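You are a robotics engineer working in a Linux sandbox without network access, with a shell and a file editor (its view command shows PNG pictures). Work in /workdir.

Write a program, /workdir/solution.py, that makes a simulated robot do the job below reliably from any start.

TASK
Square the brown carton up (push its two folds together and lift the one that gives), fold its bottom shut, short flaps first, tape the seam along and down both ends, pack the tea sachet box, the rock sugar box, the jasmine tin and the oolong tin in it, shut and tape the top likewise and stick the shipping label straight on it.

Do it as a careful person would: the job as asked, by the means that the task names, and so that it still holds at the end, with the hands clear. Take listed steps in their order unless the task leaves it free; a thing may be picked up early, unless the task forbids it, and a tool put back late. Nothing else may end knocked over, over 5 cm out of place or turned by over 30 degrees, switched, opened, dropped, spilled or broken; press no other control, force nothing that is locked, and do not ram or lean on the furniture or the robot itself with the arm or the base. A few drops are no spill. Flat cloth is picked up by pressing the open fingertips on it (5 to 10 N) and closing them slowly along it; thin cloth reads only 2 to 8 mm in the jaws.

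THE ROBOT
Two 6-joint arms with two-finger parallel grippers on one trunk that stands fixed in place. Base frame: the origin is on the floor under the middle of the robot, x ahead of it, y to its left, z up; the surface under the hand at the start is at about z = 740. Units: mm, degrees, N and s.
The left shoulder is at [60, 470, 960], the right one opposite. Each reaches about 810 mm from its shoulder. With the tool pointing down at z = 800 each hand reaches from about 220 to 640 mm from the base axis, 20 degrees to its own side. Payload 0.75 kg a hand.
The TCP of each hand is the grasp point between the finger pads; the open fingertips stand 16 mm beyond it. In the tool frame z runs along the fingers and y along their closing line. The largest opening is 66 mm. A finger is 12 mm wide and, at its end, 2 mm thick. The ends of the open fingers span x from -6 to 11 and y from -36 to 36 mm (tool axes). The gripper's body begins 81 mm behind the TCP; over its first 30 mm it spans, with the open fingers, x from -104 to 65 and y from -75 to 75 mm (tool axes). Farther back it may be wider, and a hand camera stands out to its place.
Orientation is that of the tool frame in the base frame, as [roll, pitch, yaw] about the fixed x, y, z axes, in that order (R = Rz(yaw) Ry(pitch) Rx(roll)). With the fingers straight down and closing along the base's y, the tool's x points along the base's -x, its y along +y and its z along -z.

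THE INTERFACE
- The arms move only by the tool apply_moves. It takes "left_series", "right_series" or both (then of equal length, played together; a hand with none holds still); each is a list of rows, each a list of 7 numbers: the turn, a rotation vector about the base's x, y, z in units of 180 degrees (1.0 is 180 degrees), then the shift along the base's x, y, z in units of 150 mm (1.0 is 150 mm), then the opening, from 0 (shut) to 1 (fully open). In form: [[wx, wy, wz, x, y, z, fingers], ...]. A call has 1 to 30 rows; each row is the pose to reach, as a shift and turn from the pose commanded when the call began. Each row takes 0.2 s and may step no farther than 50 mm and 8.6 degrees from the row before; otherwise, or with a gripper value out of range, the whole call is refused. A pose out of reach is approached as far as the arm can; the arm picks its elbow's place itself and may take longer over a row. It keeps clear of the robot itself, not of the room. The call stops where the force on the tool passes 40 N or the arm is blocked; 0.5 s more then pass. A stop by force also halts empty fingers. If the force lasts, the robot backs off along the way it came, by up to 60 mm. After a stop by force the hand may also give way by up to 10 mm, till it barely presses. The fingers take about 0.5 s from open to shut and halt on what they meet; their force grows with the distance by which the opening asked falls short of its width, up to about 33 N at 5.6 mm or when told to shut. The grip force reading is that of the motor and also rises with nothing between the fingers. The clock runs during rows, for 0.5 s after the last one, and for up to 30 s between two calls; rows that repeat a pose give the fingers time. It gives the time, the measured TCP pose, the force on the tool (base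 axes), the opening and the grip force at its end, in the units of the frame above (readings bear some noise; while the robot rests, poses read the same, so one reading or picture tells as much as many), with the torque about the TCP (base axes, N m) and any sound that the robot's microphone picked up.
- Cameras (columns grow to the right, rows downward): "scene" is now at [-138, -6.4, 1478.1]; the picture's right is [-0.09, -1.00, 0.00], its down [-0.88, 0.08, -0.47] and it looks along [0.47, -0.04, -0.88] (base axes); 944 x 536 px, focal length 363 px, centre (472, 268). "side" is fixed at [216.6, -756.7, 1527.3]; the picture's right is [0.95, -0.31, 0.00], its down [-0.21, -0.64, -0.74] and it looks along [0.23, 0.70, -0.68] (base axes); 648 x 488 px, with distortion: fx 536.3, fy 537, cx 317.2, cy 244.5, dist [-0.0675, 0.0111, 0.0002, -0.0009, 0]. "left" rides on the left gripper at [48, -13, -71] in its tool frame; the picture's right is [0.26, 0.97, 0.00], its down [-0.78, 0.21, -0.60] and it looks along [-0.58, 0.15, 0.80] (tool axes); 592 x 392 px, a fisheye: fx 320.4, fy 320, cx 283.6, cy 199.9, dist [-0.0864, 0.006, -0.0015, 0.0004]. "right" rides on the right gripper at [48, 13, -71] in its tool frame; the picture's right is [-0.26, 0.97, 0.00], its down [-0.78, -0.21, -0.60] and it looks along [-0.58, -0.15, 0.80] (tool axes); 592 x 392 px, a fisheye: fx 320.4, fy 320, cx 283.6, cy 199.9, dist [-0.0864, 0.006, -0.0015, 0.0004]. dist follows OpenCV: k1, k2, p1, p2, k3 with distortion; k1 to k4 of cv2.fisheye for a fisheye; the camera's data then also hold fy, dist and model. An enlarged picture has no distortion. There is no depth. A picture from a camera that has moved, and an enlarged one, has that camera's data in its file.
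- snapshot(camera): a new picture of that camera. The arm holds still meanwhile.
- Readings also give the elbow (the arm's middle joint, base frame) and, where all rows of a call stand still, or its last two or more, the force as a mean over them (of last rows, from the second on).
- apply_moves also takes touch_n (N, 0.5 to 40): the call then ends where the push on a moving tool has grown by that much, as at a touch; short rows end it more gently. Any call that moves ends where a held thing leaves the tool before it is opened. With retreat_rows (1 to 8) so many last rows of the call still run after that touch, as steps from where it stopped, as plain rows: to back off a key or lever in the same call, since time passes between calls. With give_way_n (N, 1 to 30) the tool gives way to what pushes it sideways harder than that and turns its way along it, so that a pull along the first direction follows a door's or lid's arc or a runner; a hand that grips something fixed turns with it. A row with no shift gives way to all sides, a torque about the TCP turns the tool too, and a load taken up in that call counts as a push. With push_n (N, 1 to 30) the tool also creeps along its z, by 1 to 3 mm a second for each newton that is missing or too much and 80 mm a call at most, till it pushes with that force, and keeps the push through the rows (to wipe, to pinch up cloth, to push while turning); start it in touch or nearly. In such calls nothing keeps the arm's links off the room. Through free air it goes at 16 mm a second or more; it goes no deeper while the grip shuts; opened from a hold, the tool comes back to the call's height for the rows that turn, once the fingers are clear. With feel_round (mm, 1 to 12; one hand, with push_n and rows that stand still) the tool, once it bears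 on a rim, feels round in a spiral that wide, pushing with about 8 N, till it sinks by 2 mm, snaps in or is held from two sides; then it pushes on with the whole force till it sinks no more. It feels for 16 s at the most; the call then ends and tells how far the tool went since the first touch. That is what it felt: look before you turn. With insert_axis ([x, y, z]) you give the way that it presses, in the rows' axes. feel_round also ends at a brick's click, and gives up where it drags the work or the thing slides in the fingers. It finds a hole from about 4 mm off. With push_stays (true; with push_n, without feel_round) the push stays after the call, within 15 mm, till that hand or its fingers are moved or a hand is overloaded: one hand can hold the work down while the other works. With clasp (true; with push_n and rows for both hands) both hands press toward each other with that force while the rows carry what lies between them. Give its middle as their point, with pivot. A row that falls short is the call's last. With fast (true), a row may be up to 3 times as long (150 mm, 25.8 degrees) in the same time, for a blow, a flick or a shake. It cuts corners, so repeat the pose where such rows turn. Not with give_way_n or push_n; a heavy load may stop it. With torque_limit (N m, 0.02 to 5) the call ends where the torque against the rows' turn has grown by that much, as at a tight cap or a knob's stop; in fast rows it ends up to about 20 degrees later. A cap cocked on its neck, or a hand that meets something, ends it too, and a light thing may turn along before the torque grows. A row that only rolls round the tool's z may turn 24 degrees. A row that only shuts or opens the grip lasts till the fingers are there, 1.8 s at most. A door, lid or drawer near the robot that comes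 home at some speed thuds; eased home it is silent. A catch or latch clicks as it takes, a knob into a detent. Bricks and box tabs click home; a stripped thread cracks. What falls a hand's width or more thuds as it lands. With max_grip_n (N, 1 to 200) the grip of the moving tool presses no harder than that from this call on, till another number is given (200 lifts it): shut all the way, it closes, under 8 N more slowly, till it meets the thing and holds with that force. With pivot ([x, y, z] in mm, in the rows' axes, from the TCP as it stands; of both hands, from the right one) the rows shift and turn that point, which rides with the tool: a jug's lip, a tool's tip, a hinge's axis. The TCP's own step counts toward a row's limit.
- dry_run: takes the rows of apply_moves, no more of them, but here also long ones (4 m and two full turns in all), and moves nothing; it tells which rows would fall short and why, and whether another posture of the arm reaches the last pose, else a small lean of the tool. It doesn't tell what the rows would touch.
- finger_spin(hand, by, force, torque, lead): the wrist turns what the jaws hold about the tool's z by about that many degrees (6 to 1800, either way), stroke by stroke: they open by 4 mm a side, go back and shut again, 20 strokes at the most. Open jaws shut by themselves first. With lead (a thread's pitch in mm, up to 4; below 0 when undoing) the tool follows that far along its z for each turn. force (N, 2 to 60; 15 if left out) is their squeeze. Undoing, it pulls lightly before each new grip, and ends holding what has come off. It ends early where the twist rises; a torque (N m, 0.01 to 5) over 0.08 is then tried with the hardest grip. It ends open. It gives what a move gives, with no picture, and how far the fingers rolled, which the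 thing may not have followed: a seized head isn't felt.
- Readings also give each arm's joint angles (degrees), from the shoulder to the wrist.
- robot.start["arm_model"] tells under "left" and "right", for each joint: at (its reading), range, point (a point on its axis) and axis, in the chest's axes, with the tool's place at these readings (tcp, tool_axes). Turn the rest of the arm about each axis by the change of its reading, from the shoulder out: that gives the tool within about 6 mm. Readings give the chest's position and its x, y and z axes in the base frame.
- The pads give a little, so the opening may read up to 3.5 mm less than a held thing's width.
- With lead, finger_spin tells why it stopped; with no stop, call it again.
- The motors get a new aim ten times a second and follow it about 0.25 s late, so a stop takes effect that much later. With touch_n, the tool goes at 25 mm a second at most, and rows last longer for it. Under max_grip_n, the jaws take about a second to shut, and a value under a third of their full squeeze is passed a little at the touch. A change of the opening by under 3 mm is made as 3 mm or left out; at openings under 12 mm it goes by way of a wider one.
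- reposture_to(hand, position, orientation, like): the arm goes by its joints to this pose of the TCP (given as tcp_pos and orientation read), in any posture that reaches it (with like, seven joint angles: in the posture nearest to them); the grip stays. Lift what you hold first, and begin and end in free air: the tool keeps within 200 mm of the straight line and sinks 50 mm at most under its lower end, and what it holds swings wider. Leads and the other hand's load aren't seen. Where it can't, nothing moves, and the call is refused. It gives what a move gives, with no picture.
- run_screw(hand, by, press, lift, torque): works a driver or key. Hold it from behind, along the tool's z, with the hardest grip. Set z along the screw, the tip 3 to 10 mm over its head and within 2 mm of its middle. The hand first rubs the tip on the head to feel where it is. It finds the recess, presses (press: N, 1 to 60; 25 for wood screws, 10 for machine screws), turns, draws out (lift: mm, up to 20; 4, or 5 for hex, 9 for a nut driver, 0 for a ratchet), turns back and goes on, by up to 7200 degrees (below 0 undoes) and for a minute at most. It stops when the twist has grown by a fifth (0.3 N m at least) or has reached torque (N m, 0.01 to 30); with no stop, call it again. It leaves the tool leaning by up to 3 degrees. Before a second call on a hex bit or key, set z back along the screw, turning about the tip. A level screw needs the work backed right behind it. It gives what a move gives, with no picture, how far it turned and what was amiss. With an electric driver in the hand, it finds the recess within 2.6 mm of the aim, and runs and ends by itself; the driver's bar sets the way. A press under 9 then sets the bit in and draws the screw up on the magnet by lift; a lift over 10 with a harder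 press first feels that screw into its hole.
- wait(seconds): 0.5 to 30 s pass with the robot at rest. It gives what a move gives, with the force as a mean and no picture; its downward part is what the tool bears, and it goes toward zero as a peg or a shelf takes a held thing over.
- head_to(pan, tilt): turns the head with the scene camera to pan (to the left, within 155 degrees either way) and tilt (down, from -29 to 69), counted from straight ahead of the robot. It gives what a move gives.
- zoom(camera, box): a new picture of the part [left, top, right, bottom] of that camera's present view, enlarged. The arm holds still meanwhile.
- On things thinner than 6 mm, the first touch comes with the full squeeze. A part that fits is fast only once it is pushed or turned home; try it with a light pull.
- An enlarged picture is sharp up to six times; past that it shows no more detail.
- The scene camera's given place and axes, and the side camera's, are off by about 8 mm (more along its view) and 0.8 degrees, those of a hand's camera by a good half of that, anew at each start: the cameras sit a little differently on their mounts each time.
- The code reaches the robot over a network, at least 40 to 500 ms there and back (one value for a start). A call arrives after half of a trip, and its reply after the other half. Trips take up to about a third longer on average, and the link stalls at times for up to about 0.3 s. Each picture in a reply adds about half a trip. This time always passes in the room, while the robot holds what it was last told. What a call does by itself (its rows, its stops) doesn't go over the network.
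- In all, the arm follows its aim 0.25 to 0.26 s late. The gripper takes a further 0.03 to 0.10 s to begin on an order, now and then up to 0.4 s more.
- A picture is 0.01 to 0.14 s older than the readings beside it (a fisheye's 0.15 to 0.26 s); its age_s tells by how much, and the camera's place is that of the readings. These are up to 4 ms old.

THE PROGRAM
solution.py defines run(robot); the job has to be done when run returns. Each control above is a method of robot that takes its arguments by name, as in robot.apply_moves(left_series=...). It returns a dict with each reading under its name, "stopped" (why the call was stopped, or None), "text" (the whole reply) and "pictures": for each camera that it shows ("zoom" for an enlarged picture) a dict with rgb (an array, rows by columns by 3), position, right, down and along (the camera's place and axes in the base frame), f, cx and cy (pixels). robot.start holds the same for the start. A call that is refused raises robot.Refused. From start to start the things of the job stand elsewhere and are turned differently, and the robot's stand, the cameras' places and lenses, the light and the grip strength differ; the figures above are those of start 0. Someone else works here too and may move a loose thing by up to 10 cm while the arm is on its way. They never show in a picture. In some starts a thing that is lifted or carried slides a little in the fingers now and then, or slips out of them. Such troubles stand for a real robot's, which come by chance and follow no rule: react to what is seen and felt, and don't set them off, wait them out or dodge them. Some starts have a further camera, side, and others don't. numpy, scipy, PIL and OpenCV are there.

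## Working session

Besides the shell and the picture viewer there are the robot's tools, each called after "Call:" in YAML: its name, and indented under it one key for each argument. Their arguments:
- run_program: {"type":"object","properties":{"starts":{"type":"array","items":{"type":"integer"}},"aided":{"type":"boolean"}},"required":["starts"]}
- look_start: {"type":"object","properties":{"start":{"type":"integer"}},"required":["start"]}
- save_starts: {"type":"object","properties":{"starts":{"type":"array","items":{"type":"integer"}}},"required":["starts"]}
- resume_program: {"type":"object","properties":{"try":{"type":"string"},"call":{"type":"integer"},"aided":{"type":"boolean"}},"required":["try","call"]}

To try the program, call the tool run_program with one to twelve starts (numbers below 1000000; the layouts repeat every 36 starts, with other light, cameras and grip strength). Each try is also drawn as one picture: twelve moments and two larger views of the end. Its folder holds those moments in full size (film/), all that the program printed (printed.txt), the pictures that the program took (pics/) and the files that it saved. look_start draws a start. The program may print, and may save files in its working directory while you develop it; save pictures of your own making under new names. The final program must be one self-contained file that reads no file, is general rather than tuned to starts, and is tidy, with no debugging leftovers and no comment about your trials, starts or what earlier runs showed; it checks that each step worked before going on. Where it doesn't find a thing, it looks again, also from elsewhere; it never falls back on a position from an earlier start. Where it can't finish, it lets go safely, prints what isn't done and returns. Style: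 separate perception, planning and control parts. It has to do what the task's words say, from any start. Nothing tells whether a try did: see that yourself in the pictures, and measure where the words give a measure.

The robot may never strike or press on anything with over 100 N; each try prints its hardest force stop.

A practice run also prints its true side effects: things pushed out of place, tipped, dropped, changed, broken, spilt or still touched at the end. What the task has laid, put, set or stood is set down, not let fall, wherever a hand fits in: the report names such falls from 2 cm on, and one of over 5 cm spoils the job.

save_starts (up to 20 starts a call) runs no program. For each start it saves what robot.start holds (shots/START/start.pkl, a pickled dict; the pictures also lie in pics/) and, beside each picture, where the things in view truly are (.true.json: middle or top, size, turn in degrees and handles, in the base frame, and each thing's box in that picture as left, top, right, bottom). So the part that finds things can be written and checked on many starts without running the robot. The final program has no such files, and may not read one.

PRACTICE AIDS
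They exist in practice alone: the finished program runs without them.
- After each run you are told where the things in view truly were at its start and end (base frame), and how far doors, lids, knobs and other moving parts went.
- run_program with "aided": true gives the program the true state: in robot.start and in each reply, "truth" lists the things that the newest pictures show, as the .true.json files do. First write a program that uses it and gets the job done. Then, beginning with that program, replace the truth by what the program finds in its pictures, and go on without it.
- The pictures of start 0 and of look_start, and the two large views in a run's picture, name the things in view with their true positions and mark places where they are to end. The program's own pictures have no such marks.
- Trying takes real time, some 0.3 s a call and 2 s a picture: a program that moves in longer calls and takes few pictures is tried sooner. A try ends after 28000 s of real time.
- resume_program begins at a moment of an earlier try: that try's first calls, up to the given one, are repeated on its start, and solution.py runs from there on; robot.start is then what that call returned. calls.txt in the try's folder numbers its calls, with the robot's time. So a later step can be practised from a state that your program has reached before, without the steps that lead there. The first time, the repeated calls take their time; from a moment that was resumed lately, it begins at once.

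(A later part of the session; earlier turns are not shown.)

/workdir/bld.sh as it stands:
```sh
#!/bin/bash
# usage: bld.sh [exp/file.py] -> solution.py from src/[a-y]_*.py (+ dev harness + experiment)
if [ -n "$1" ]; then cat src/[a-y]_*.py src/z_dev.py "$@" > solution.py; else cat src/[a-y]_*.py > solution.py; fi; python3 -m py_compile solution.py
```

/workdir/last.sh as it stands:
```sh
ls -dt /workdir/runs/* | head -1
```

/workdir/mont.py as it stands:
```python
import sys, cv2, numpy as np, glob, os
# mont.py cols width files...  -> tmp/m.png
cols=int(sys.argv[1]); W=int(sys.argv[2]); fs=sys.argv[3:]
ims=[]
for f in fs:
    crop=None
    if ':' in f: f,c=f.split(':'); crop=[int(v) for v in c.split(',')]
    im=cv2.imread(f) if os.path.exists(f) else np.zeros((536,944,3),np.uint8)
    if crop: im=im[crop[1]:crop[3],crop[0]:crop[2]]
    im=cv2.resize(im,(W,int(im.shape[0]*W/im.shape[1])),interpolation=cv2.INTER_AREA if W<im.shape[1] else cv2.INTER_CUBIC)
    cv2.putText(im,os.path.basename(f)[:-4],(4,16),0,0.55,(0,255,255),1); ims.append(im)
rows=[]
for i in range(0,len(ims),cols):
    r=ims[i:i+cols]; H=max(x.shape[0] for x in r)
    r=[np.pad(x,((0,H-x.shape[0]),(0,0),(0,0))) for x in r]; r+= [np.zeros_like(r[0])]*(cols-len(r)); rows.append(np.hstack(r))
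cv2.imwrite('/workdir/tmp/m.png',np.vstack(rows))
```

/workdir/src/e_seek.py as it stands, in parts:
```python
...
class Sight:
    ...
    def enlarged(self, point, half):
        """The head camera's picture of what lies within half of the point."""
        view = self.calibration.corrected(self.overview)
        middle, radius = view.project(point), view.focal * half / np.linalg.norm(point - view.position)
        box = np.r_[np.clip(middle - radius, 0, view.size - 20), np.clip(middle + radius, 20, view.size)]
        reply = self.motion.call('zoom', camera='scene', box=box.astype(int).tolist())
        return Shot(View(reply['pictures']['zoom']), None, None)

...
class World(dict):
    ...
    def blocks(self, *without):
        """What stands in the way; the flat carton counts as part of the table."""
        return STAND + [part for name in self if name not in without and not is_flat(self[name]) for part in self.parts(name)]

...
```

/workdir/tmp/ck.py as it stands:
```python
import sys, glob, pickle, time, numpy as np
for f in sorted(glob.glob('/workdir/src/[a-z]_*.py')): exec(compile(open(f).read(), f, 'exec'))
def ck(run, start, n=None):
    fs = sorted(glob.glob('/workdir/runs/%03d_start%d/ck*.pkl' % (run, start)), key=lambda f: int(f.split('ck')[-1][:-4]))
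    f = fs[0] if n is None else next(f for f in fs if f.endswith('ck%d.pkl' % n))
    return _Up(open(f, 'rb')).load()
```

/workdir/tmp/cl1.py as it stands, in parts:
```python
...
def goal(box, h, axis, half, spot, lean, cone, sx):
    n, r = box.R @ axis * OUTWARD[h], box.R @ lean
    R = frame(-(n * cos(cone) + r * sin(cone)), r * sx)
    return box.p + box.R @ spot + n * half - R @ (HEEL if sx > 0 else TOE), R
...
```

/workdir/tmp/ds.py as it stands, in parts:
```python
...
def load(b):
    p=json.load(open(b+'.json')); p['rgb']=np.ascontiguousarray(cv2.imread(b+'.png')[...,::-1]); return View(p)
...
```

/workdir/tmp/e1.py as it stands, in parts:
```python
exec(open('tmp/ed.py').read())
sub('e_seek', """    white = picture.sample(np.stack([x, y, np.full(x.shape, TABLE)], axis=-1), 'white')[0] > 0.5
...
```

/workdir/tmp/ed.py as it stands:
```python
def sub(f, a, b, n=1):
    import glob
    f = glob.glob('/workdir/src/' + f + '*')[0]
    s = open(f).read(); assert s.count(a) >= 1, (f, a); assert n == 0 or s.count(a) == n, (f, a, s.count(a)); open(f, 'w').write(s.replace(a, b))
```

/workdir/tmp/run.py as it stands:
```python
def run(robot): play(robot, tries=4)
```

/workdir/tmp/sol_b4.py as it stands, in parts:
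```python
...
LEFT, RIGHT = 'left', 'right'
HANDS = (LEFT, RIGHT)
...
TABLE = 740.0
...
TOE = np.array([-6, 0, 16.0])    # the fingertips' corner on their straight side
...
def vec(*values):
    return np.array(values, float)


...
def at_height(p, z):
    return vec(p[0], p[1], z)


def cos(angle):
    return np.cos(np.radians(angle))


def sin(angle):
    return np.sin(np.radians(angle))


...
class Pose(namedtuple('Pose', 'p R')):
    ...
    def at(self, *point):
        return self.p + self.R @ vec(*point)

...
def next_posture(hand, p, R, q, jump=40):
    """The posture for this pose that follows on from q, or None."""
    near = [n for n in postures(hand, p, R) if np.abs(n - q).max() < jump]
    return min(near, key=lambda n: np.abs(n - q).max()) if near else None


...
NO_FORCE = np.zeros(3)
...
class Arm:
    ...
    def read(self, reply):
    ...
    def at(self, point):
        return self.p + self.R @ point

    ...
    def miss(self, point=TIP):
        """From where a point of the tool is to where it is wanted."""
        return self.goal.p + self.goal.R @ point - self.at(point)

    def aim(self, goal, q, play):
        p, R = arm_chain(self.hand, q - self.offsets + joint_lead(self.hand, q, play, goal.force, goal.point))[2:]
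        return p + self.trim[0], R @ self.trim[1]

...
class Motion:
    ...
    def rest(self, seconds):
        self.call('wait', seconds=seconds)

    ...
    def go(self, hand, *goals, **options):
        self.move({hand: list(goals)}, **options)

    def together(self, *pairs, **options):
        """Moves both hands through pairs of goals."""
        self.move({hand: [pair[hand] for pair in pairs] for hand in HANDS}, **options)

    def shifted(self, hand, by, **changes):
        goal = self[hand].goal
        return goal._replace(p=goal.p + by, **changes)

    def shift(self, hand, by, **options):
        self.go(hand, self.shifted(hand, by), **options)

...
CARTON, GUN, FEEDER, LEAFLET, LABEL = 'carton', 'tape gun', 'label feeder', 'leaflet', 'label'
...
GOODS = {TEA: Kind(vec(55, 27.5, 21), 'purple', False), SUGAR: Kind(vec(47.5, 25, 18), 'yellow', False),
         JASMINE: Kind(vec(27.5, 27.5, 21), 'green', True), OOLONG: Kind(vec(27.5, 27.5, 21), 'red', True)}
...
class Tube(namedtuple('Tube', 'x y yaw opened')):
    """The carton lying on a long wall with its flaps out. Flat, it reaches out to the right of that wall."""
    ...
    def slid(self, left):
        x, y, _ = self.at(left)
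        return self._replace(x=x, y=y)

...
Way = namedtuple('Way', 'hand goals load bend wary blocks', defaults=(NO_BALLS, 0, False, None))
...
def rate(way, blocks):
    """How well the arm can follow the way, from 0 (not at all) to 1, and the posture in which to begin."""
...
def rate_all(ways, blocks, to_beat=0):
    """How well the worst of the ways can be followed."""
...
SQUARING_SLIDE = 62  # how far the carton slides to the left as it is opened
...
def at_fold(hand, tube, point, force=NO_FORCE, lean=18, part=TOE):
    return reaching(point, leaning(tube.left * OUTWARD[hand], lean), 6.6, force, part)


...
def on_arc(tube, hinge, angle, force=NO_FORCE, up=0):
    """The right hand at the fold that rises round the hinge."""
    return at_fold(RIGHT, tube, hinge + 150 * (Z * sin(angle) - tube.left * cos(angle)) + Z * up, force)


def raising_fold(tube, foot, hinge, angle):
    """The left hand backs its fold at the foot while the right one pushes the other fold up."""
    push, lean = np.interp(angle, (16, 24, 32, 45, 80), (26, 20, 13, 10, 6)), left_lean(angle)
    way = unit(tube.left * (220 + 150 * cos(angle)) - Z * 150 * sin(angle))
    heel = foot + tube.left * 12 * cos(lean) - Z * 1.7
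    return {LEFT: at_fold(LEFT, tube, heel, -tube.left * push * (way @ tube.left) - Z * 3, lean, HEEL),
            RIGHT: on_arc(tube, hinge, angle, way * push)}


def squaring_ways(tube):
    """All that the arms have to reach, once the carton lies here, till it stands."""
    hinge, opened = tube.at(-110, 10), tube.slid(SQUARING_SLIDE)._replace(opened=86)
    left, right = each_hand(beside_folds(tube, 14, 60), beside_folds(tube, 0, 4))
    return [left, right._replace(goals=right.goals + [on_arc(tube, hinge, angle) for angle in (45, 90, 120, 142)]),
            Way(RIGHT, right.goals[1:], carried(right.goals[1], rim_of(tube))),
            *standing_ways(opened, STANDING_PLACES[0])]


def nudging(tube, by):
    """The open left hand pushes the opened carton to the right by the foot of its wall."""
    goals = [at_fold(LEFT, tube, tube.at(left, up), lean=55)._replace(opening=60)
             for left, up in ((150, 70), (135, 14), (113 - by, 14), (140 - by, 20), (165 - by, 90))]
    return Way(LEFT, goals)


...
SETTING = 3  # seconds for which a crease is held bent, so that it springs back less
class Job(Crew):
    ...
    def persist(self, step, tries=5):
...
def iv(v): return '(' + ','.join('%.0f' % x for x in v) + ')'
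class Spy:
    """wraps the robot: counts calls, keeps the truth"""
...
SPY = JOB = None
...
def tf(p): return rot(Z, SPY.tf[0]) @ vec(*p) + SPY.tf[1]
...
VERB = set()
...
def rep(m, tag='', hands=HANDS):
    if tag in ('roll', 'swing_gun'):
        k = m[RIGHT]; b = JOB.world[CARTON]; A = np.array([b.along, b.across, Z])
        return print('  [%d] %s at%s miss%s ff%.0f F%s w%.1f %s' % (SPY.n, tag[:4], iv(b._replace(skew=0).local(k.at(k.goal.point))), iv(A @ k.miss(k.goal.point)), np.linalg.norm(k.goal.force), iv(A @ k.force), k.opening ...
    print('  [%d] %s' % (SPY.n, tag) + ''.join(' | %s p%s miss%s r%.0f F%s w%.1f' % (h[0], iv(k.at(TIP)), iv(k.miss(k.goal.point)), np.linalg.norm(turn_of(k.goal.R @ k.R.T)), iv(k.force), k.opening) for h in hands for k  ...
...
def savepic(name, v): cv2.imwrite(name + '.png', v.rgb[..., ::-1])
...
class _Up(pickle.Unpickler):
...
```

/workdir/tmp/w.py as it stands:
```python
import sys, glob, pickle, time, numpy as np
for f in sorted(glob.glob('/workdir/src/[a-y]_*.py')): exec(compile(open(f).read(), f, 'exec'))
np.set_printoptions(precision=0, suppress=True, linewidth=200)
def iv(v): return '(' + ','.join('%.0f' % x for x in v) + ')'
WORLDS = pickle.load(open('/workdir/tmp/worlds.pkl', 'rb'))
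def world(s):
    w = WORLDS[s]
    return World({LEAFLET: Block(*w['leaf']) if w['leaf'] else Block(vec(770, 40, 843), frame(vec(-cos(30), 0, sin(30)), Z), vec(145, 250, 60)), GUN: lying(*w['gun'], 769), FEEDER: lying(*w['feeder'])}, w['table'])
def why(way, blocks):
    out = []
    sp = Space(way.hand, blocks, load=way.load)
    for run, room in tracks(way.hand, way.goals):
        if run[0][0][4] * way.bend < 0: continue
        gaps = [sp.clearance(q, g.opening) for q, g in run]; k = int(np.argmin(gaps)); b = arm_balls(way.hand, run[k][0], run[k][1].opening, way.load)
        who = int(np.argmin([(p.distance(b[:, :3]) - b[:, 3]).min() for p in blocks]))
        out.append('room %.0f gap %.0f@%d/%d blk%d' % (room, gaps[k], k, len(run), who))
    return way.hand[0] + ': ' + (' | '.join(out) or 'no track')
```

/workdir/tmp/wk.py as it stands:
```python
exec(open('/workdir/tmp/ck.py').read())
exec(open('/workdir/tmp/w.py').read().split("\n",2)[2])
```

```bash
cd /workdir; sed -n 120,174p src/z_dev.py; ls runs/103_start9/ck* runs/100_start34/ck*; sed -n 244,256p runs/103_start9/calls.txt; grep -n "push h\|see carton" runs/100_start34/log.txt | head -12 | cut -c1-120;  grep -n raise_fold runs/100_start34/moves.txt | head -3 | cut -c1-150
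```

```text
Job.withdraw = withdraw
def savepic(name, v): cv2.imwrite(name + '.png', v.rgb[..., ::-1])
class _Pk(pickle.Pickler):
    def persistent_id(s, o):
        if isinstance(o, Spy): return ('spy',)
        if isinstance(o, type) and globals().get(o.__name__) is o and o.__module__ == __name__: return ('cls', o.__name__)
    def reducer_override(s, o):
        c = type(o)
        if globals().get(c.__name__) is c and c.__module__ == __name__ and not isinstance(o, Spy):
            if isinstance(o, tuple): return c, tuple(o)
            if isinstance(o, dict): return c, (dict(o), o.table)
            return object.__new__, (c,), o.__dict__
        return NotImplemented
class _Up(pickle.Unpickler):
    def persistent_load(s, i): return SPY if i[0] == 'spy' else globals()[i[1]]
def keep(index):
    JOB.roller = None
    _Pk(open('ck%d.pkl' % SPY.n, 'wb')).dump((JOB, index, SPY.truth, SPY.tf))
def begin(robot, src=None):
    global SPY, JOB
    sys.stdout = open('log.txt', 'w', buffering=1); SPY = Spy(robot, src[1] if src else 0); index = 0
    if src:
        fs = glob.glob('/workdir/runs/%03d_%s/ck%d.pkl' % (src[0], src[2] if len(src) > 2 else '*', src[1]))
        JOB, index, truth, SPY.tf = _Up(open(fs[0], 'rb')).load(); truth.update(SPY.truth); SPY.truth = truth
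        c = JOB.world.get(CARTON)
        if isinstance(c, Box) and c.skew > 100: JOB.world[CARTON] = c._replace(skew=0, rim=c.skew)
    else: JOB = Job(SPY)
    return index
def play(robot, src=None, last=99, verb='', tries=4):
    VERB.update(verb.split()); first = begin(robot, src)
    for index, (name, step) in list(enumerate(JOB.steps()))[first:last + 1]:
        t0 = time.process_time()
        try: JOB.persist(step, tries)
        except Trouble as e: print('GAVE UP', name, e); return False
        except Exception: traceback.print_exc(file=sys.stdout); return False
        keep(index + 1); print('== %d %s done, ck %d, t %.0f cpu %.0f' % (index, name, SPY.n, SPY.last.get('time_s', 0), time.process_time() - t0))
    return True
def sidepic(p, r=90, name=None):
    global SIDECAM
    if 'SIDECAM' not in globals(): SIDECAM = SPY.snapshot(camera='side')['pictures']['side']
    c = SIDECAM; d = p - vec(*c['position']); z = d @ vec(*c['along']); u, v = c['cx'] + c['f'] * (d @ vec(*c['right'])) / z, c['cy'] + c['f'] * (d @ vec(*c['down'])) / z; k = c['f'] * r / z
    rgb = SPY.zoom(camera='side', box=[u - k * 1.2, v - k, u + k * 1.2, v + k])['pictures']['zoom']['rgb']; cv2.imwrite((name or 'side%d' % SPY.n) + '.png', np.asarray(rgb)[..., ::-1])

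def _pf(self, r, tube, height): print('  [%d] push h%.1f %s' % (SPY.n, height, 'OK' if r else 'slipped'))
wrapm(Job, 'push_folds', _pf)
_best = Job.best_place
def best_place(self, cands, wishes, *a):
    t0 = time.process_time(); place, wish = _best(self, cands, wishes, *a)
    print('  [%d] place %s wish %d/%d rate %.2f footing %.0f cpu %.0f' % (SPY.n, iv(place[:3]), list(wishes).index(wish), len(wishes), rate_all(wish(place), self.world.blocks(CARTON, *self.packed)), self.world.footing(place), time.process_time() - t0)); return place, wish
Job.best_place = best_place
_st = Job.start_tape
def start_tape(self, box, slant): print('  [%d] slant %d' % (SPY.n, slant)); return _st(self, box, slant)
Job.start_tape = start_tape
def _cc(self, r): savepic('packed%d' % SPY.n, self.close_pictures(CARTON)[0].view)
wrapm(Job, 'check_contents', _cc)
runs/100_start34/ck154.pkl
runs/100_start34/ck82.pkl
runs/103_start9/ck171.pkl
runs/103_start9/ck82.pkl
244 578.0 s apply_moves
245 579.2 s apply_moves
246 580.6 s apply_moves
247 581.9 s apply_moves
248 584.1 s apply_moves
249 589.9 s apply_moves
250 591.5 s apply_moves
251 594.1 s apply_moves
252 596.1 s apply_moves
253 600.5 s apply_moves
254 604.3 s wait
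255 609.3 s apply_moves
256 610.7 s apply_moves
1:  [82] see carton (442,-94,25,1) 0.83/4395 n3 err(-5,2) y0.2 
8:  [158] see carton (442,-94,25,1) 0.83/2175 n1 err(0,1) y-0.7 
10:  [170] see carton (443,-94,25,1) 0.73/2845 n3 err(-0,1) y-0.7 
11:  [191] see carton (381,-9,2,1) 0.69/1780 n1 err(-1,1) y-0.5 
12:  [203] see carton (380,-9,2,1) 0.66/2575 n3 err(-1,1) y-0.6 
13:  [229] push h5.8 OK
14:  [243] see carton (382,163,2,52) 0.88/2050 n1 err(-1,0) y0.3 LBF:0 LTF:0 LW
15:  [256] see carton (382,162,2,51) 0.78/2995 n3 err(-1,1) y0.2 BBF:0 BTF:0 BW
19:  [276] see carton (383,165,2,52) 0.88/2050 n1 err(-1,0) y0.6 LBF:0 LTF:0 LW
20:  [289] see carton (383,165,2,52) 0.82/3100 n3 err(-1,0) y0.5 BTF:0 BW:128 F
24:  [310] see carton (383,163,2,49) 0.84/1965 n1 err(-1,0) y0.4 LBF:0 LTF:0 LW
25:  [323] see carton (383,163,2,49) 0.80/3025 n3 err(-1,0) y0.5 BTF:0 BW:130 F
87:  [230] raise_fold<square_up | l p(384,114,749) miss(2,3,2) r1 F(2,0,3) w6.8 | r p(380,-128,896) miss(3,-5,0) r1 F(-4,-4,0) w5.6
88:  [231] raise_fold<square_up | r p(380,-113,893) miss(2,6,5) r2 F(-6,-12,16) w6.2
89:  [232] raise_fold<square_up | l p(383,167,755) miss(0,-1,1) r0 F(2,-2,-3) w6.8
```

```bash
cd /workdir; cat > tmp/xs.py <<'E'
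def sq_setup(robot, run, start, ck, tube, miss, force, hz, lz):
    global SPY, JOB
    sys.stdout = open('log.txt', 'w', buffering=1); SPY = Spy(robot, 0)
    JOB, index, truth, SPY.tf = _Up(open('/workdir/runs/%03d_start%d/ck%d.pkl' % (run, start, ck), 'rb')).load()
    m = JOB.motion; JOB.world[CARTON] = tube; left = tube.left
    for h in HANDS: m[h].read(robot.start); m[h].trim = np.zeros(3), np.eye(3)
    toe = m[RIGHT].at(TOE) + left * miss
    hinge = at_height(toe + left * 150 * cos(16), TABLE + hz)
    m[RIGHT].goal = on_arc(tube, hinge, 16, left * force)
    m[LEFT].goal = at_fold(LEFT, tube, at_height(m[LEFT].at(TOE) - left * 1, TABLE + lz), -left * force - Z * 5)
    for h in HANDS:
        a = m[h]; a.plan_q = next_posture(h, a.goal.p, a.goal.R, a.q); a.play = np.zeros(6) if h == LEFT else np.sign(a.plan_q - next_posture(h, on_arc(tube, hinge, 14).p, a.goal.R, a.q)); a.sent = a.aim(a.goal, a.plan_q, a.play)
    return m, m[LEFT].at(TOE), hinge
def look(tag, tube, save=False):
    m = JOB.motion; v = JOB.sight.enlarged(tube.at(-40, 100), 170).view
    if save: savepic('s%d' % SPY.n, v)
    t = SPY.truth['brown carton']; a = [x['now'] for n, x in SPY.truth.items() if n.endswith('back wall')][0]; a = 180 - a
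    c = (tf(t['centre']) - tube.at(0)) @ tube.left; k = m[RIGHT]; toe = (k.at(TOE) - tube.at(0))
    rel = vec(toe @ tube.left - (c - 110 - 150 * cos(a)), toe[2] - 150 * sin(a))
    print('%s ang %.0f slid %.0f | toe-fold radial %.1f tang %.1f | miss%s F%s' % (tag, a, c, rel @ vec(-cos(a), sin(a)), rel @ vec(sin(a), cos(a)), iv(k.miss(TOE)), iv(k.force)))
E
cat tmp/xs.py > tmp/run.py; cat >> tmp/run.py <<'E'
def run(robot):
    tube = Tube(357, 19, 0, 1); motion, foot, hinge = sq_setup(robot, 103, 9, 171, tube, -13.5, 31, 9.0, 2.5); left = tube.left
    look('start', tube)
    motion.together(*[raising_fold(tube, foot, hinge, angle) for angle in (24, 32, 45, 58, 70, 80)], step=8, free=False); look('80', tube)
    motion.go(RIGHT, on_arc(tube, hinge, 90, left * 2 - Z * 11), step=8, free=False); look('90', tube, 1)
    motion.go(LEFT, motion.shifted(LEFT, left * 50 + Z * 5, force=NO_FORCE), step=6)
    motion.shift(LEFT, Z * 150 + left * 20); look('left away', tube)
    for angle in (98, 105, 112, 120, 133, 142):
        motion.go(RIGHT, on_arc(tube, hinge, angle, (left * cos(angle) - Z * sin(angle)) * 7 - Z * 4), step=8, free=False); look(angle, tube, 1)
    motion.rest(SETTING)
    for angle in (130, 115, 100, 85):
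        motion.go(RIGHT, on_arc(tube, hinge, angle, up=(142 - angle) * 0.15), step=8, free=False); look(angle, tube)
E
./bld.sh tmp/run.py
```

```text
(no output)
```

Call:
resume_program:
  try: "103_start9"
  call: 248
  aided: true

```text
start 9: the program ran to its end; ended at 623 s after 29 calls; force stops 0; side effects: none; picture: runs/104_start9/film.png
truly, at the start (base frame, mm): brown carton middle [325.0, -9.0, 742.0], turned -89.0 degrees; tea sachet box middle [561.0, 299.0, 761.0], turned -81.0 degrees; brown carton inside top [280.0, -10.0, 818.0], turned -89.0 degrees; rock sugar box middle [580.0, 55.0, 758.0], turned -127.0 degrees; jasmine tin middle [373.0, 185.0, 761.0], turned -26.0 degrees; oolong tin middle [334.0, 305.0, 761.0], turned 37.0 degrees; shipping label middle [437.0, -340.0, 815.0], turned -88.0 degrees; brown carton left wall middle [324.0, 26.0, 748.0], turned to 2.0 degrees (shut 90.0, open 0.0); brown carton left bottom flap middle [239.0, 25.0, 748.0], turned to 0.0 degrees (shut 90.0, open 0.0); brown carton front bottom flap middle [236.0, -11.0, 742.0], turned to 0.0 degrees (shut 90.0, open 0.0); brown carton back wall middle [327.0, -159.0, 751.0], turned to 178.0 degrees (shut 90.0, open 0.0); brown carton back bottom flap middle [238.0, -160.0, 751.0], turned to 0.0 degrees (shut 90.0, open 0.0); brown carton left top flap middle [409.0, 27.0, 748.0], turned to 0.0 degrees (shut 90.0, open 0.0); brown carton front top flap middle [414.0, -8.0, 742.0], turned to 0.0 degrees (shut 90.0, open 0.0); brown carton back top flap middle [416.0, -158.0, 751.0], turned to 0.0 degrees (shut 90.0, open 0.0); label feeder middle [463.0, -339.0, 777.0], turned -88.0 degrees
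truly, at the end (base frame, mm): brown carton middle [371.0, 84.0, 742.0], turned -90.0 degrees; tea sachet box middle [561.0, 299.0, 761.0], turned -81.0 degrees; brown carton inside top [327.0, 84.0, 818.0], turned -90.0 degrees; rock sugar box middle [508.0, 450.0, 758.0], turned -69.0 degrees; jasmine tin middle [342.0, 405.0, 761.0], turned -23.0 degrees; oolong tin middle [435.0, 404.0, 761.0], turned 57.0 degrees; shipping label middle [437.0, -340.0, 815.0], turned -88.0 degrees; brown carton left wall middle [372.0, 197.0, 819.0], turned to 91.5 degrees (shut 90.0, open 0.0); brown carton right wall middle [370.0, -26.0, 819.0], turned to 91.5 degrees (shut 90.0, open 0.0); brown carton left top flap middle [457.0, 197.0, 819.0], turned to 0.0 degrees (shut 90.0, open 0.0); brown carton left bottom flap middle [287.0, 198.0, 819.0], turned to 0.0 degrees (shut 90.0, open 0.0); brown carton back wall middle [371.0, 88.0, 895.0], turned to 88.5 degrees (shut 90.0, open 0.0); brown carton right bottom flap middle [285.0, -25.0, 819.0], turned to -0.0 degrees (shut 90.0, open 0.0); brown carton right top flap middle [455.0, -27.0, 819.0], turned to 0.0 degrees (shut 90.0, open 0.0); brown carton back top flap middle [460.0, 87.0, 895.0], turned to 0.1 degrees (shut 90.0, open 0.0); brown carton back bottom flap middle [283.0, 88.0, 895.0], turned to 0.0 degrees (shut 90.0, open 0.0)
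truly, parts that move: brown carton left wall turns from 90 (shut) to 0 (open) degrees: 2 at the start, 2 to 135 on the way, 91.5 at the end; brown carton left bottom flap turns from 90 (shut) to 0 (open) degrees: 0 at the start, 0 to 0 on the way, 0 at the end; brown carton front bottom flap turns from 90 (shut) to 0 (open) degrees: 0 at the start, 0 to 0.2 on the way, 0.2 at the end; brown carton back wall turns from 90 (shut) to 0 (open) degrees: 178 at the start, 45 to 178 on the way, 88.5 at the end; brown carton back bottom flap turns from 90 (shut) to 0 (open) degrees: 0 at the start, 0 to 0 on the way, 0 at the end; brown carton left top flap turns from 90 (shut) to 0 (open) degrees: 0 at the start, 0 to 0 on the way, 0 at the end; brown carton front top flap turns from 90 (shut) to 0 (open) degrees: 0 at the start, 0 to 0.1 on the way, 0.1 at the end; brown carton back top flap turns from 90 (shut) to 0 (open) degrees: 0 at the start, 0 to 0.1 on the way, 0.1 at the end
```

```bash
cd /workdir; d=$(./last.sh); echo $d; cat $d/log.txt runs/$d/log.txt 2>/dev/null
```

```text
/workdir/runs/104_start9
start ang 30 slid 16 | toe-fold radial -0.2 tang 0.3 | miss(0,-14,-25) F(-1,-30,10)
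80 ang 84 slid 18 | toe-fold radial 6.0 tang -8.3 | miss(21,-2,2) F(-3,-5,-0)
90 ang 92 slid 19 | toe-fold radial 3.5 tang -11.9 | miss(21,4,5) F(-2,-6,14)
left away ang 88 slid 19 | toe-fold radial 4.1 tang 1.9 | miss(20,3,5) F(-2,-4,14)
98 ang 95 slid 19 | toe-fold radial 4.6 tang 0.7 | miss(21,4,4) F(-3,-3,15)
105 ang 102 slid 19 | toe-fold radial 5.4 tang -0.1 | miss(21,4,2) F(-2,-0,16)
112 ang 109 slid 19 | toe-fold radial 5.5 tang -0.4 | miss(21,3,1) F(-2,1,16)
120 ang 132 slid -18 | toe-fold radial 11.0 tang -7.1 | miss(22,8,14) F(-2,-0,3)
133 ang 135 slid 4 | toe-fold radial -3.9 tang -4.5 | miss(17,15,12) F(-4,-9,13)
142 ang 135 slid 42 | toe-fold radial -37.1 tang -4.6 | miss(18,17,18) F(-3,-7,8)
130 ang 111 slid 66 | toe-fold radial -16.2 tang -3.9 | miss(18,2,-0) F(4,4,1)
115 ang 97 slid 66 | toe-fold radial -0.1 tang -2.9 | miss(18,-0,-0) F(4,4,-0)
100 ang 92 slid 66 | toe-fold radial 12.7 tang -27.6 | miss(17,0,-0) F(4,3,0)
85 ang 92 slid 66 | toe-fold radial 15.8 tang -66.9 | miss(17,0,-1) F(3,4,-0)
```

```bash
cd /workdir; ls runs/104_start9/*.png runs/104_start9/pics | head -40 | tr '\n' ' '; python3 mont.py 4 480 $(ls runs/104_start9/pics/*zoom.png | head -8)
```

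```text
runs/104_start9/film.png runs/104_start9/s10.png runs/104_start9/s12.png runs/104_start9/s14.png runs/104_start9/s16.png runs/104_start9/s18.png runs/104_start9/s20.png runs/104_start9/s5.png  runs/104_start9/pics: 289_zoom.json 289_zoom.png 292_zoom.json 292_zoom.png 294_zoom.json 294_zoom.png 297_zoom.json 297_zoom.png 299_zoom.json 299_zoom.png 301_zoom.json 301_zoom.png 303_zoom.json 303_zoom.png 305_zoom.json 305_zoom.png 307_zoom.json 307_zoom.png 309_zoom.json 309_zoom.png 312_zoom.json 312_zoom.png 314_zoom.json 314_zoom.png 316_zoom.json 316_zoom.png 319_zoom.json 319_zoom.png 
```

View /workdir/tmp/m.png

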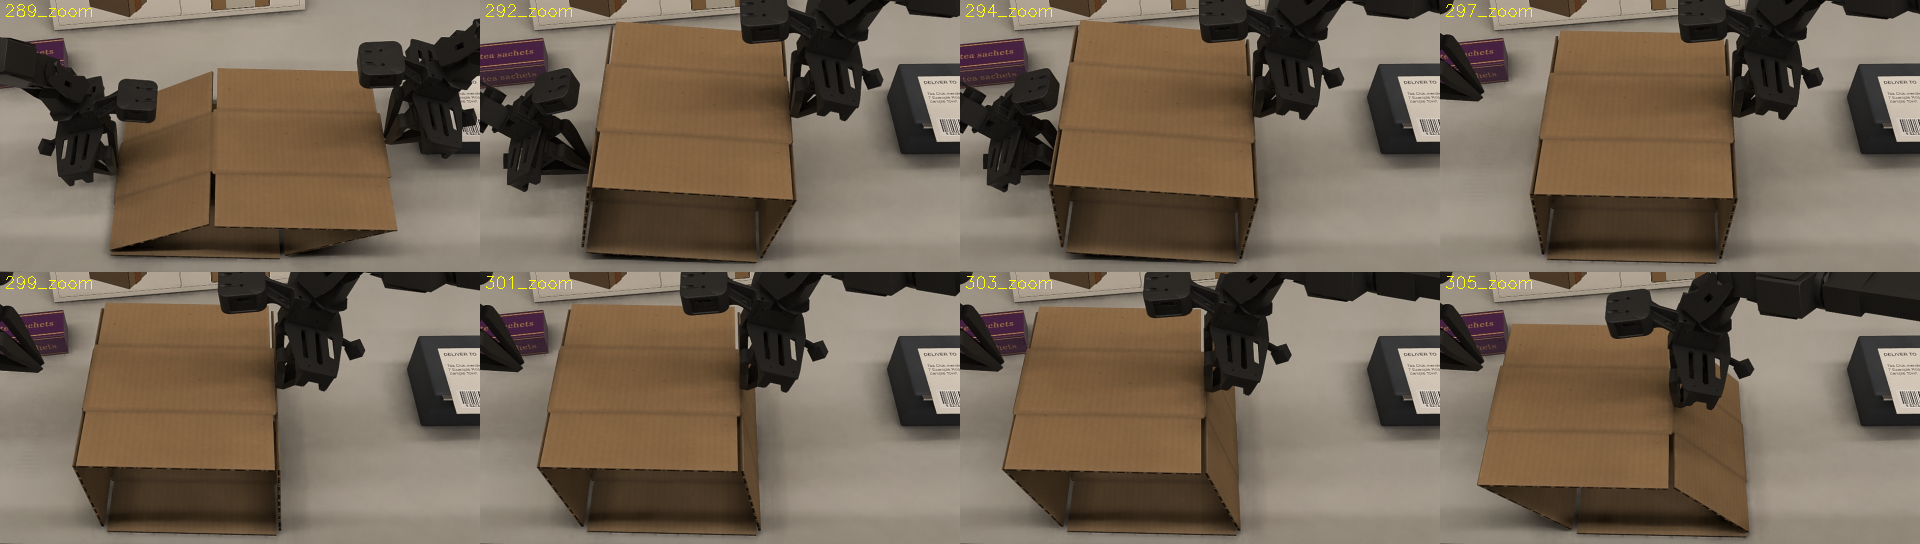

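```bash
cd /workdir; cat tmp/xs.py > tmp/run.py; cat >> tmp/run.py <<'E'
def run(robot):
    tube = Tube(357, 19, 0, 1); motion, foot, hinge = sq_setup(robot, 103, 9, 171, tube, -13.5, 31, 9.0, 2.5); left = tube.left
    motion.together(*[raising_fold(tube, foot, hinge, angle) for angle in (24, 32, 45, 58, 70, 80)], step=8, free=False); rep(motion)
    motion.go(RIGHT, on_arc(tube, hinge, 90, left * 2 - Z * 11), step=8, free=False); rep(motion)
    motion.go(LEFT, motion.shifted(LEFT, left * 50 + Z * 5, force=NO_FORCE), step=6); rep(motion)
    motion.shift(LEFT, Z * 150 + left * 20); look('left away', tube)
    for angles in ((105,), (120, 133, 142)):
        motion.go(RIGHT, *[on_arc(tube, hinge, angle, (left * cos(angle) - Z * sin(angle)) * 7 - Z * 4) for angle in angles], step=8, free=False); look(angles[-1], tube, 1)
E
./bld.sh tmp/run.py
```

```text
(no output)
```

Call:
resume_program:
  try: "103_start9"
  call: 248
  aided: true

```text
start 9: the program ran to its end; ended at 603 s after 9 calls; force stops 0; side effects: parcel right is still touched; picture: runs/105_start9/film.png
truly, at the start (base frame, mm): brown carton middle [325.0, -9.0, 742.0], turned -89.0 degrees; tea sachet box middle [561.0, 299.0, 761.0], turned -81.0 degrees; brown carton inside top [280.0, -10.0, 818.0], turned -89.0 degrees; rock sugar box middle [580.0, 55.0, 758.0], turned -127.0 degrees; jasmine tin middle [373.0, 185.0, 761.0], turned -26.0 degrees; oolong tin middle [334.0, 305.0, 761.0], turned 37.0 degrees; shipping label middle [437.0, -340.0, 815.0], turned -88.0 degrees; brown carton left wall middle [324.0, 26.0, 748.0], turned to 2.0 degrees (shut 90.0, open 0.0); brown carton left bottom flap middle [239.0, 25.0, 748.0], turned to 0.0 degrees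 (shut 90.0, open 0.0); brown carton front bottom flap middle [236.0, -11.0, 742.0], turned to 0.0 degrees (shut 90.0, open 0.0); brown carton back wall middle [327.0, -159.0, 751.0], turned to 178.0 degrees (shut 90.0, open 0.0); brown carton back bottom flap middle [238.0, -160.0, 751.0], turned to 0.0 degrees (shut 90.0, open 0.0); brown carton left top flap middle [409.0, 27.0, 748.0], turned to 0.0 degrees (shut 90.0, open 0.0); brown carton front top flap middle [414.0, -8.0, 742.0], turned to 0.0 degrees (shut 90.0, open 0.0); brown carton back top flap middle [416.0, -158.0, 751.0], turned to 0.0 degrees (shut 90.0, open 0.0); label feeder middle [463.0, -339.0, 777.0], turned -88.0 degrees
truly, at the end (base frame, mm): brown carton middle [372.0, 47.0, 742.0], turned -91.0 degrees; tea sachet box middle [561.0, 299.0, 761.0], turned -81.0 degrees; brown carton inside top [327.0, 49.0, 818.0], turned -91.0 degrees; rock sugar box middle [508.0, 450.0, 758.0], turned -69.0 degrees; jasmine tin middle [342.0, 405.0, 761.0], turned -23.0 degrees; oolong tin middle [435.0, 404.0, 761.0], turned 57.0 degrees; shipping label middle [437.0, -340.0, 815.0], turned -88.0 degrees; brown carton right wall middle [371.0, -11.0, 798.0], turned to 135.0 degrees (shut 90.0, open 0.0); brown carton back wall middle [375.0, 154.0, 851.0], turned to 45.0 degrees (shut 90.0, open 0.0); brown carton right bottom flap middle [286.0, -9.0, 798.0], turned to -0.0 degrees (shut 90.0, open 0.0); brown carton right top flap middle [455.0, -13.0, 798.0], turned to 0.0 degrees (shut 90.0, open 0.0); brown carton left wall middle [376.0, 212.0, 795.0], turned to 135.0 degrees (shut 90.0, open 0.0); brown carton back bottom flap middle [286.0, 156.0, 851.0], turned to 0.0 degrees (shut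 90.0, open 0.0); brown carton back top flap middle [463.0, 152.0, 851.0], turned to 0.1 degrees (shut 90.0, open 0.0); brown carton front bottom flap middle [283.0, 50.0, 742.0], turned to 0.2 degrees (shut 90.0, open 0.0); brown carton front top flap middle [461.0, 45.0, 742.0], turned to 0.1 degrees (shut 90.0, open 0.0)
truly, parts that move: brown carton left wall turns from 90 (shut) to 0 (open) degrees: 2 at the start, 2 to 135 on the way, 135 at the end; brown carton left bottom flap turns from 90 (shut) to 0 (open) degrees: 0 at the start, 0 to 0 on the way, 0 at the end; brown carton front bottom flap turns from 90 (shut) to 0 (open) degrees: 0 at the start, 0 to 0.2 on the way, 0.2 at the end; brown carton back wall turns from 90 (shut) to 0 (open) degrees: 178 at the start, 45 to 178 on the way, 45 at the end; brown carton back bottom flap turns from 90 (shut) to 0 (open) degrees: 0 at the start, 0 to 0 on the way, 0 at the end; brown carton left top flap turns from 90 (shut) to 0 (open) degrees: 0 at the start, 0 to 0 on the way, 0 at the end; brown carton front top flap turns from 90 (shut) to 0 (open) degrees: 0 at the start, 0 to 0.1 on the way, 0.1 at the end; brown carton back top flap turns from 90 (shut) to 0 (open) degrees: 0 at the start, 0 to 0.1 on the way, 0.1 at the end
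```

```bash
cd /workdir; d=$(./last.sh); echo $d; cat $d/log.txt
```

```text
/workdir/runs/105_start9
  [1]  | l p(362,149,757) miss(4,-4,-8) r2 F(1,2,0) w7.6 | r p(355,-103,893) miss(21,-2,2) r1 F(-3,-5,-0) w6.8
  [2]  | l p(361,149,756) miss(4,-4,-8) r2 F(1,1,-1) w7.2 | r p(355,-83,892) miss(21,3,5) r1 F(-2,-6,14) w7.2
  [3]  | l p(364,199,765) miss(1,-5,-11) r2 F(2,-2,-4) w7.6 | r p(355,-82,892) miss(21,3,5) r1 F(-2,-5,13) w7.2
left away ang 88 slid 20 | toe-fold radial 4.1 tang 1.2 | miss(21,2,5) F(-1,-3,13)
105 ang 102 slid 20 | toe-fold radial 5.0 tang -0.3 | miss(21,4,2) F(-2,-2,15)
142 ang 135 slid 29 | toe-fold radial -13.7 tang -3.9 | miss(14,13,2) F(-5,-11,17)
```

```bash
cd /workdir; cat > tmp/e2.py <<'E'
exec(open('tmp/ed.py').read())
sub('g', "RIGHT: on_arc(tube, hinge, angle, way * push)}", "RIGHT: on_arc(tube, hinge, angle, way * push - Z * np.interp(angle, (45, 80), (0, 5)))}")
sub('g', '''def squaring_ways(tube):''', '''def bending_on(tube, hinge, angle):
    """The right hand alone at the raised fold. It presses down, so that the carton doesn't slide from under it."""
    down = np.interp(angle, (92, 105, 120), (12, 9, 4))
    return on_arc(tube, hinge, angle, (tube.left * cos(angle) - Z * sin(angle)) * 7 - Z * down + tube.left * 2 * (angle < 100))


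def squaring_ways(tube):''')
sub('i', "motion.go(RIGHT, on_arc(tube, hinge, 90, left * 2 - Z * 11), step=8, free=False)", "motion.go(RIGHT, bending_on(tube, hinge, 92), step=8, free=False)")
sub('i', """        motion.go(RIGHT, *[on_arc(tube, hinge, angle, (left * cos(angle) - Z * sin(angle)) * 7 - Z * 4)
                           for angle in (105, 120, 133, 142)], step=8, free=False)
""", """        motion.go(RIGHT, *[bending_on(tube, hinge, angle) for angle in (105, 120, 133, 142)], step=8, free=False)
""")
sub('g', """    goals = [at_fold(LEFT, tube, tube.at(left, up), lean=55)._replace(opening=60)
             for left, up in ((150, 70), (135, 14), (113 - by, 14), (140 - by, 20), (165 - by, 90))]
    return Way(LEFT, goals)
""", """    lean = np.interp(tube.opened, (55, 85), (12, 55))
    up = 5 + lean / 6
    return Way(LEFT, [at_fold(LEFT, tube, tube.at(*spot), lean=lean)._replace(opening=60)
                      for spot in ((140, 70), (128, up), (111 - by, up), (135 - by, 20), (160 - by, 90))])
""")
E
python3 tmp/e2.py; cat > tmp/t9.py <<'E'
exec(open('tmp/wk.py').read())
J=ck(103,9,171)[0]; W=J.world
for t in (Tube(360,177,0,54),Tube(360,130,0,54),Tube(360,177,0,88)):
    W[CARTON]=t; b=W.blocks(CARTON)
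    print(t,[ (by, round(rate_all(squaring_ways(t.slid(-by)),b),2), round(rate(nudging(t,by),b)[0],2)) for by in range(0,210,30)], why(nudging(t,150),b))
print([(n,iv(W[n].p)) for n in GOODS])
E
OMP_NUM_THREADS=1 python3 tmp/t9.py
```

```text
Tube(x=360, y=177, yaw=0, opened=54) [(0, 0, 1), (30, 0, 1), (60, 0, 1), (90, np.float64(0.09), 1), (120, np.float64(0.47), 1), (150, np.float64(0.47), 1), (180, np.float64(0.47), 1)] l: room 14 gap 28@4/20 blk11 | room 7 gap 28@4/20 blk11
Tube(x=360, y=130, yaw=0, opened=54) [(0, 0, 1), (30, 0, 1), (60, np.float64(0.47), 1), (90, np.float64(0.47), 1), (120, np.float64(0.47), 1), (150, np.float64(0.47), 1), (180, 0, 1)] l: room 14 gap 47@4/20 blk11 | room 5 gap 47@4/20 blk11
Tube(x=360, y=177, yaw=0, opened=88) [(0, 0, 0), (30, 0, 0), (60, 0, 0), (90, np.float64(0.09), 0), (120, np.float64(0.47), 0), (150, np.float64(0.47), 0), (180, np.float64(0.47), 0)] l: room 10 gap -32@4/19 blk11 | room 19 gap -32@4/19 blk11
[('tea sachet box', '(553,299,761)'), ('rock sugar box', '(498,449,758)'), ('jasmine tin', '(334,405,761)'), ('oolong tin', '(427,404,761)')]
```

```bash
cd /workdir; cat tmp/xs.py > tmp/run.py; cat >> tmp/run.py <<'E'
def run(robot):
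    tube = Tube(357, 19, 0, 1); motion, foot, hinge = sq_setup(robot, 103, 9, 171, tube, -13.5, 31, 9.0, 2.5); left = tube.left
    VERB.update(['raise_fold', 'meet_folds', 'nudge_back'])
    motion.together(*[raising_fold(tube, foot, hinge, angle) for angle in (24, 32, 45, 58, 70, 80)], step=8, free=False); look('80', tube)
    motion.go(RIGHT, on_arc(tube, hinge, 84, left * 3, 3), free=False)
    motion.go(LEFT, motion.shifted(LEFT, left * 50 + Z * 5, force=NO_FORCE), step=6)
    motion.shift(LEFT, Z * 150 + left * 20); look('left away', tube)
    motion.go(RIGHT, on_arc(tube, hinge, 100, up=-10), on_arc(tube, hinge, 80, up=60), step=12); look('away', tube)
    JOB.world[CARTON] = tube.slid(SQUARING_SLIDE)._replace(opened=85)
    JOB.clear_table = lambda: None
    try: JOB.persist(JOB.square_up, 1)
    except Trouble as e: print('GAVE', e)
E
./bld.sh tmp/run.py
```

```text
(no output)
```

Call:
resume_program:
  try: "103_start9"
  call: 248
  aided: true

```text
start 9: the program ran to its end; ended at 991 s after 137 calls; force stops 0; side effects: none; picture: runs/106_start9/film.png
truly, at the start (base frame, mm): brown carton middle [325.0, -9.0, 742.0], turned -89.0 degrees; tea sachet box middle [561.0, 299.0, 761.0], turned -81.0 degrees; brown carton inside top [280.0, -10.0, 818.0], turned -89.0 degrees; rock sugar box middle [580.0, 55.0, 758.0], turned -127.0 degrees; jasmine tin middle [373.0, 185.0, 761.0], turned -26.0 degrees; oolong tin middle [334.0, 305.0, 761.0], turned 37.0 degrees; shipping label middle [437.0, -340.0, 815.0], turned -88.0 degrees; brown carton left wall middle [324.0, 26.0, 748.0], turned to 2.0 degrees (shut 90.0, open 0.0); brown carton left bottom flap middle [239.0, 25.0, 748.0], turned to 0.0 degrees (shut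 90.0, open 0.0); brown carton front bottom flap middle [236.0, -11.0, 742.0], turned to 0.0 degrees (shut 90.0, open 0.0); brown carton back wall middle [327.0, -159.0, 751.0], turned to 178.0 degrees (shut 90.0, open 0.0); brown carton back bottom flap middle [238.0, -160.0, 751.0], turned to 0.0 degrees (shut 90.0, open 0.0); brown carton left top flap middle [409.0, 27.0, 748.0], turned to 0.0 degrees (shut 90.0, open 0.0); brown carton front top flap middle [414.0, -8.0, 742.0], turned to 0.0 degrees (shut 90.0, open 0.0); brown carton back top flap middle [416.0, -158.0, 751.0], turned to 0.0 degrees (shut 90.0, open 0.0); label feeder middle [463.0, -339.0, 777.0], turned -88.0 degrees
truly, at the end (base frame, mm): brown carton middle [374.0, 80.0, 742.0], turned -90.0 degrees; tea sachet box middle [561.0, 299.0, 761.0], turned -81.0 degrees; brown carton inside top [329.0, 80.0, 818.0], turned -90.0 degrees; rock sugar box middle [508.0, 450.0, 758.0], turned -69.0 degrees; jasmine tin middle [342.0, 405.0, 761.0], turned -23.0 degrees; oolong tin middle [435.0, 404.0, 761.0], turned 57.0 degrees; shipping label middle [437.0, -340.0, 815.0], turned -88.0 degrees; red tape gun middle [424.0, -531.0, 769.0], turned 22.0 degrees; label feeder middle [463.0, -339.0, 777.0], turned -88.0 degrees; brown carton left bottom flap middle [289.0, 192.0, 819.0], turned to 0.0 degrees (shut 90.0, open 0.0); brown carton left wall middle [374.0, 192.0, 819.0], turned to 90.3 degrees (shut 90.0, open 0.0); brown carton left top flap middle [459.0, 192.0, 819.0], turned to 0.0 degrees (shut 90.0, open 0.0); brown carton back bottom flap middle [285.0, 80.0, 895.0], turned to 0.0 degrees (shut 90.0, open 0.0); brown carton back wall middle [374.0, 81.0, 895.0], turned to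 89.7 degrees (shut 90.0, open 0.0)
truly, parts that move: brown carton left wall turns from 90 (shut) to 0 (open) degrees: 2 at the start, 2 to 135.1 on the way, 90.3 at the end; brown carton left bottom flap turns from 90 (shut) to 0 (open) degrees: 0 at the start, 0 to 0 on the way, 0 at the end; brown carton front bottom flap turns from 90 (shut) to 0 (open) degrees: 0 at the start, 0 to 0.3 on the way, 0.3 at the end; brown carton back wall turns from 90 (shut) to 0 (open) degrees: 178 at the start, 45 to 178 on the way, 89.7 at the end; brown carton back bottom flap turns from 90 (shut) to 0 (open) degrees: 0 at the start, 0 to 0 on the way, 0 at the end; brown carton left top flap turns from 90 (shut) to 0 (open) degrees: 0 at the start, 0 to 0 on the way, 0 at the end; brown carton front top flap turns from 90 (shut) to 0 (open) degrees: 0 at the start, 0 to 0.8 on the way, 0.8 at the end; brown carton back top flap turns from 90 (shut) to 0 (open) degrees: 0 at the start, 0 to 0.1 on the way, 0.1 at the end
```

```bash
cd /workdir; d=$(./last.sh); echo $d; cut -c1-200 $d/log.txt
```

```text
/workdir/runs/106_start9
80 ang 84 slid 18 | toe-fold radial 3.0 tang -11.4 | miss(21,1,6) F(-2,-6,6)
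left away ang 31 slid 47 | toe-fold radial -29.9 tang 118.2 | miss(18,-3,-2) F(-1,-2,-0)
away ang 31 slid 47 | toe-fold radial 10.5 tang 156.0 | miss(18,2,0) F(3,2,-0)
  [13] see carton (360,66,-1,31) 0.82/1900 n1 err(-0,0) y0.2 
  [25] see carton (361,66,-1,31) 0.71/2845 n3 err(-1,1) y0.4 BBF:0 BTF:0 BW
  [26] meet_folds | l p(364,196,750) miss(-1,-0,-2) r0 F(0,-1,2) w7.6 | r p(356,-193,826) miss(-1,0,-0) r0 F(0,0,2) w6.8
  [27] meet_folds | l p(363,184,744) miss(0,-1,-0) r0 F(-2,3,2) w7.6 | r p(355,-181,821) miss(0,-0,1) r0 F(-3,-2,1) w6.8
  [28] raise_fold | l p(361,179,749) miss(2,4,-0) r1 F(0,-1,2) w7.6 | r p(350,-77,881) miss(7,-1,13) r2 F(-3,-3,-0) w6.8
  [29] raise_fold | r p(345,-61,857) miss(13,14,40) r6 F(-3,-3,1) w6.8
  [30] raise_fold | l p(364,232,754) miss(-0,1,-1) r0 F(3,-0,-4) w7.6
  [31] raise_fold | l p(365,253,902) miss(-1,-1,2) r1 F(0,0,-2) w7.6
  [32] raise_fold | r p(357,48,809) miss(3,18,30) r5 F(-3,-5,0) w6.8
  [34] raise_fold | r p(357,-65,904) miss(1,-0,1) r0 F(4,4,0) w6.8
  [35] raise_fold | r p(358,-66,964) miss(-0,1,1) r0 F(0,0,-2) w6.8
  [40] see carton (361,79,-1,23) 0.70/1645 n1 err(-1,-1) y-0.2 
  [52] see carton (361,79,-1,23) 0.69/2790 n3 err(-2,-0) y0.3 BBF:0 BTF:0 BW
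  [53] meet_folds | l p(365,208,749) miss(-1,-0,-1) r0 F(-2,0,1) w7.6 | r p(357,-188,809) miss(-0,-2,-3) r1 F(1,1,1) w6.8
  [54] meet_folds | l p(364,197,743) miss(0,-1,1) r0 F(-2,3,1) w7.6 | r p(357,-180,801) miss(-1,2,1) r0 F(-3,-2,1) w6.8
  [56] raise_fold | l p(360,191,748) miss(3,4,0) r1 F(0,-0,0) w7.6 | r p(351,-66,880) miss(7,1,14) r2 F(-4,-3,-1) w6.8
  [57] raise_fold | r p(347,-50,855) miss(12,16,41) r6 F(-3,-4,0) w6.8
  [58] raise_fold | l p(364,244,753) miss(1,1,1) r1 F(2,-1,-3) w7.6
  [59] raise_fold | l p(366,267,902) miss(-0,-2,1) r1 F(-0,-1,-3) w7.6
  [60] raise_fold | r p(360,59,807) miss(1,20,32) r5 F(-4,-5,0) w6.8
  [62] raise_fold | r p(361,-53,903) miss(-2,1,1) r0 F(4,5,0) w6.8
  [63] raise_fold | r p(361,-54,963) miss(-2,2,1) r1 F(-0,1,-3) w6.8
  [69] see carton (364,97,-0,22) 0.69/1620 n1 err(-1,-1) y-0.7 
  [75] see carton (364,97,-0,22) 0.65/2405 n2 err(-1,-2) y-0.6 BBF:0 BTF:0 BW
  [76] nudge_back | l p(362,234,827) miss(2,-1,2) r1 F(0,-0,-3) w60.0
  [79] see carton (365,82,1,22) 0.68/1600 n1 err(-1,-2) y-0.3 
  [91] see carton (365,81,0,22) 0.71/2800 n3 err(-1,-1) y-0.0 BBF:0 BTF:0 BW
  [92] meet_folds | l p(365,209,749) miss(-1,2,-1) r0 F(-0,-0,2) w7.2 | r p(366,-187,805) miss(-0,-1,-1) r1 F(0,0,2) w6.8
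  [93] meet_folds | l p(365,200,745) miss(-0,-1,-1) r0 F(-2,2,1) w7.2 | r p(366,-176,800) miss(-0,1,0) r0 F(-2,-2,1) w6.8
  [95] raise_fold | l p(361,194,749) miss(3,3,-0) r1 F(1,-0,0) w7.2 | r p(357,-62,880) miss(8,-0,14) r2 F(-3,-3,-0) w6.8
  [96] raise_fold | r p(352,-46,855) miss(13,15,42) r6 F(-4,-3,-0) w6.8
  [97] raise_fold | l p(364,248,754) miss(-0,-1,-1) r0 F(2,-2,-4) w7.2
  [98] raise_fold | l p(364,267,901) miss(0,0,2) r0 F(0,-1,-3) w7.2
  [99] raise_fold | r p(363,63,808) miss(2,19,31) r5 F(-5,-6,-0) w6.8
  [101] raise_fold | r p(365,-49,904) miss(-0,-1,0) r1 F(4,4,-0) w6.8
  [102] raise_fold | r p(367,-51,964) miss(-2,1,0) r1 F(1,0,-3) w6.8
  [108] see carton (364,84,1,22) 0.70/1645 n1 err(-0,-2) y-0.5 
  [120] see carton (365,83,0,22) 0.68/2705 n3 err(-1,-0) y-0.1 BBF:0 BTF:0 BW
  [121] meet_folds | l p(366,212,749) miss(-2,0,-1) r0 F(-1,1,2) w7.2 | r p(366,-188,804) miss(-0,2,0) r1 F(-0,1,2) w6.8
  [122] meet_folds | l p(363,202,742) miss(1,-2,2) r0 F(-2,1,2) w7.2 | r p(366,-174,799) miss(0,0,1) r0 F(-2,-1,2) w6.8
  [124] raise_fold | l p(360,198,745) miss(4,1,3) r1 F(1,1,0) w7.2 | r p(362,-61,888) miss(4,0,6) r1 F(-3,-6,8) w6.8
  [125] raise_fold | r p(363,-37,892) miss(2,7,5) r1 F(-3,-7,24) w7.2
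  [126] raise_fold | l p(362,250,752) miss(2,-1,1) r0 F(2,-0,-3) w7.2
  [127] raise_fold | l p(363,270,902) miss(0,-1,1) r1 F(-1,-0,-3) w7.2
  [128] raise_fold | r p(372,72,850) miss(-8,11,-12) r1 F(-6,-13,23) w7.2
  [130] raise_fold | r p(365,-47,903) miss(0,-1,1) r0 F(4,4,-0) w6.8
  [131] raise_fold | r p(366,-49,964) miss(-1,2,0) r0 F(1,-0,-1) w6.8
  [137] see carton (369,77,0,92) 0.85/1995 n1 err(-1,5) y-0.1 BBF:0 BW:90 LB
```

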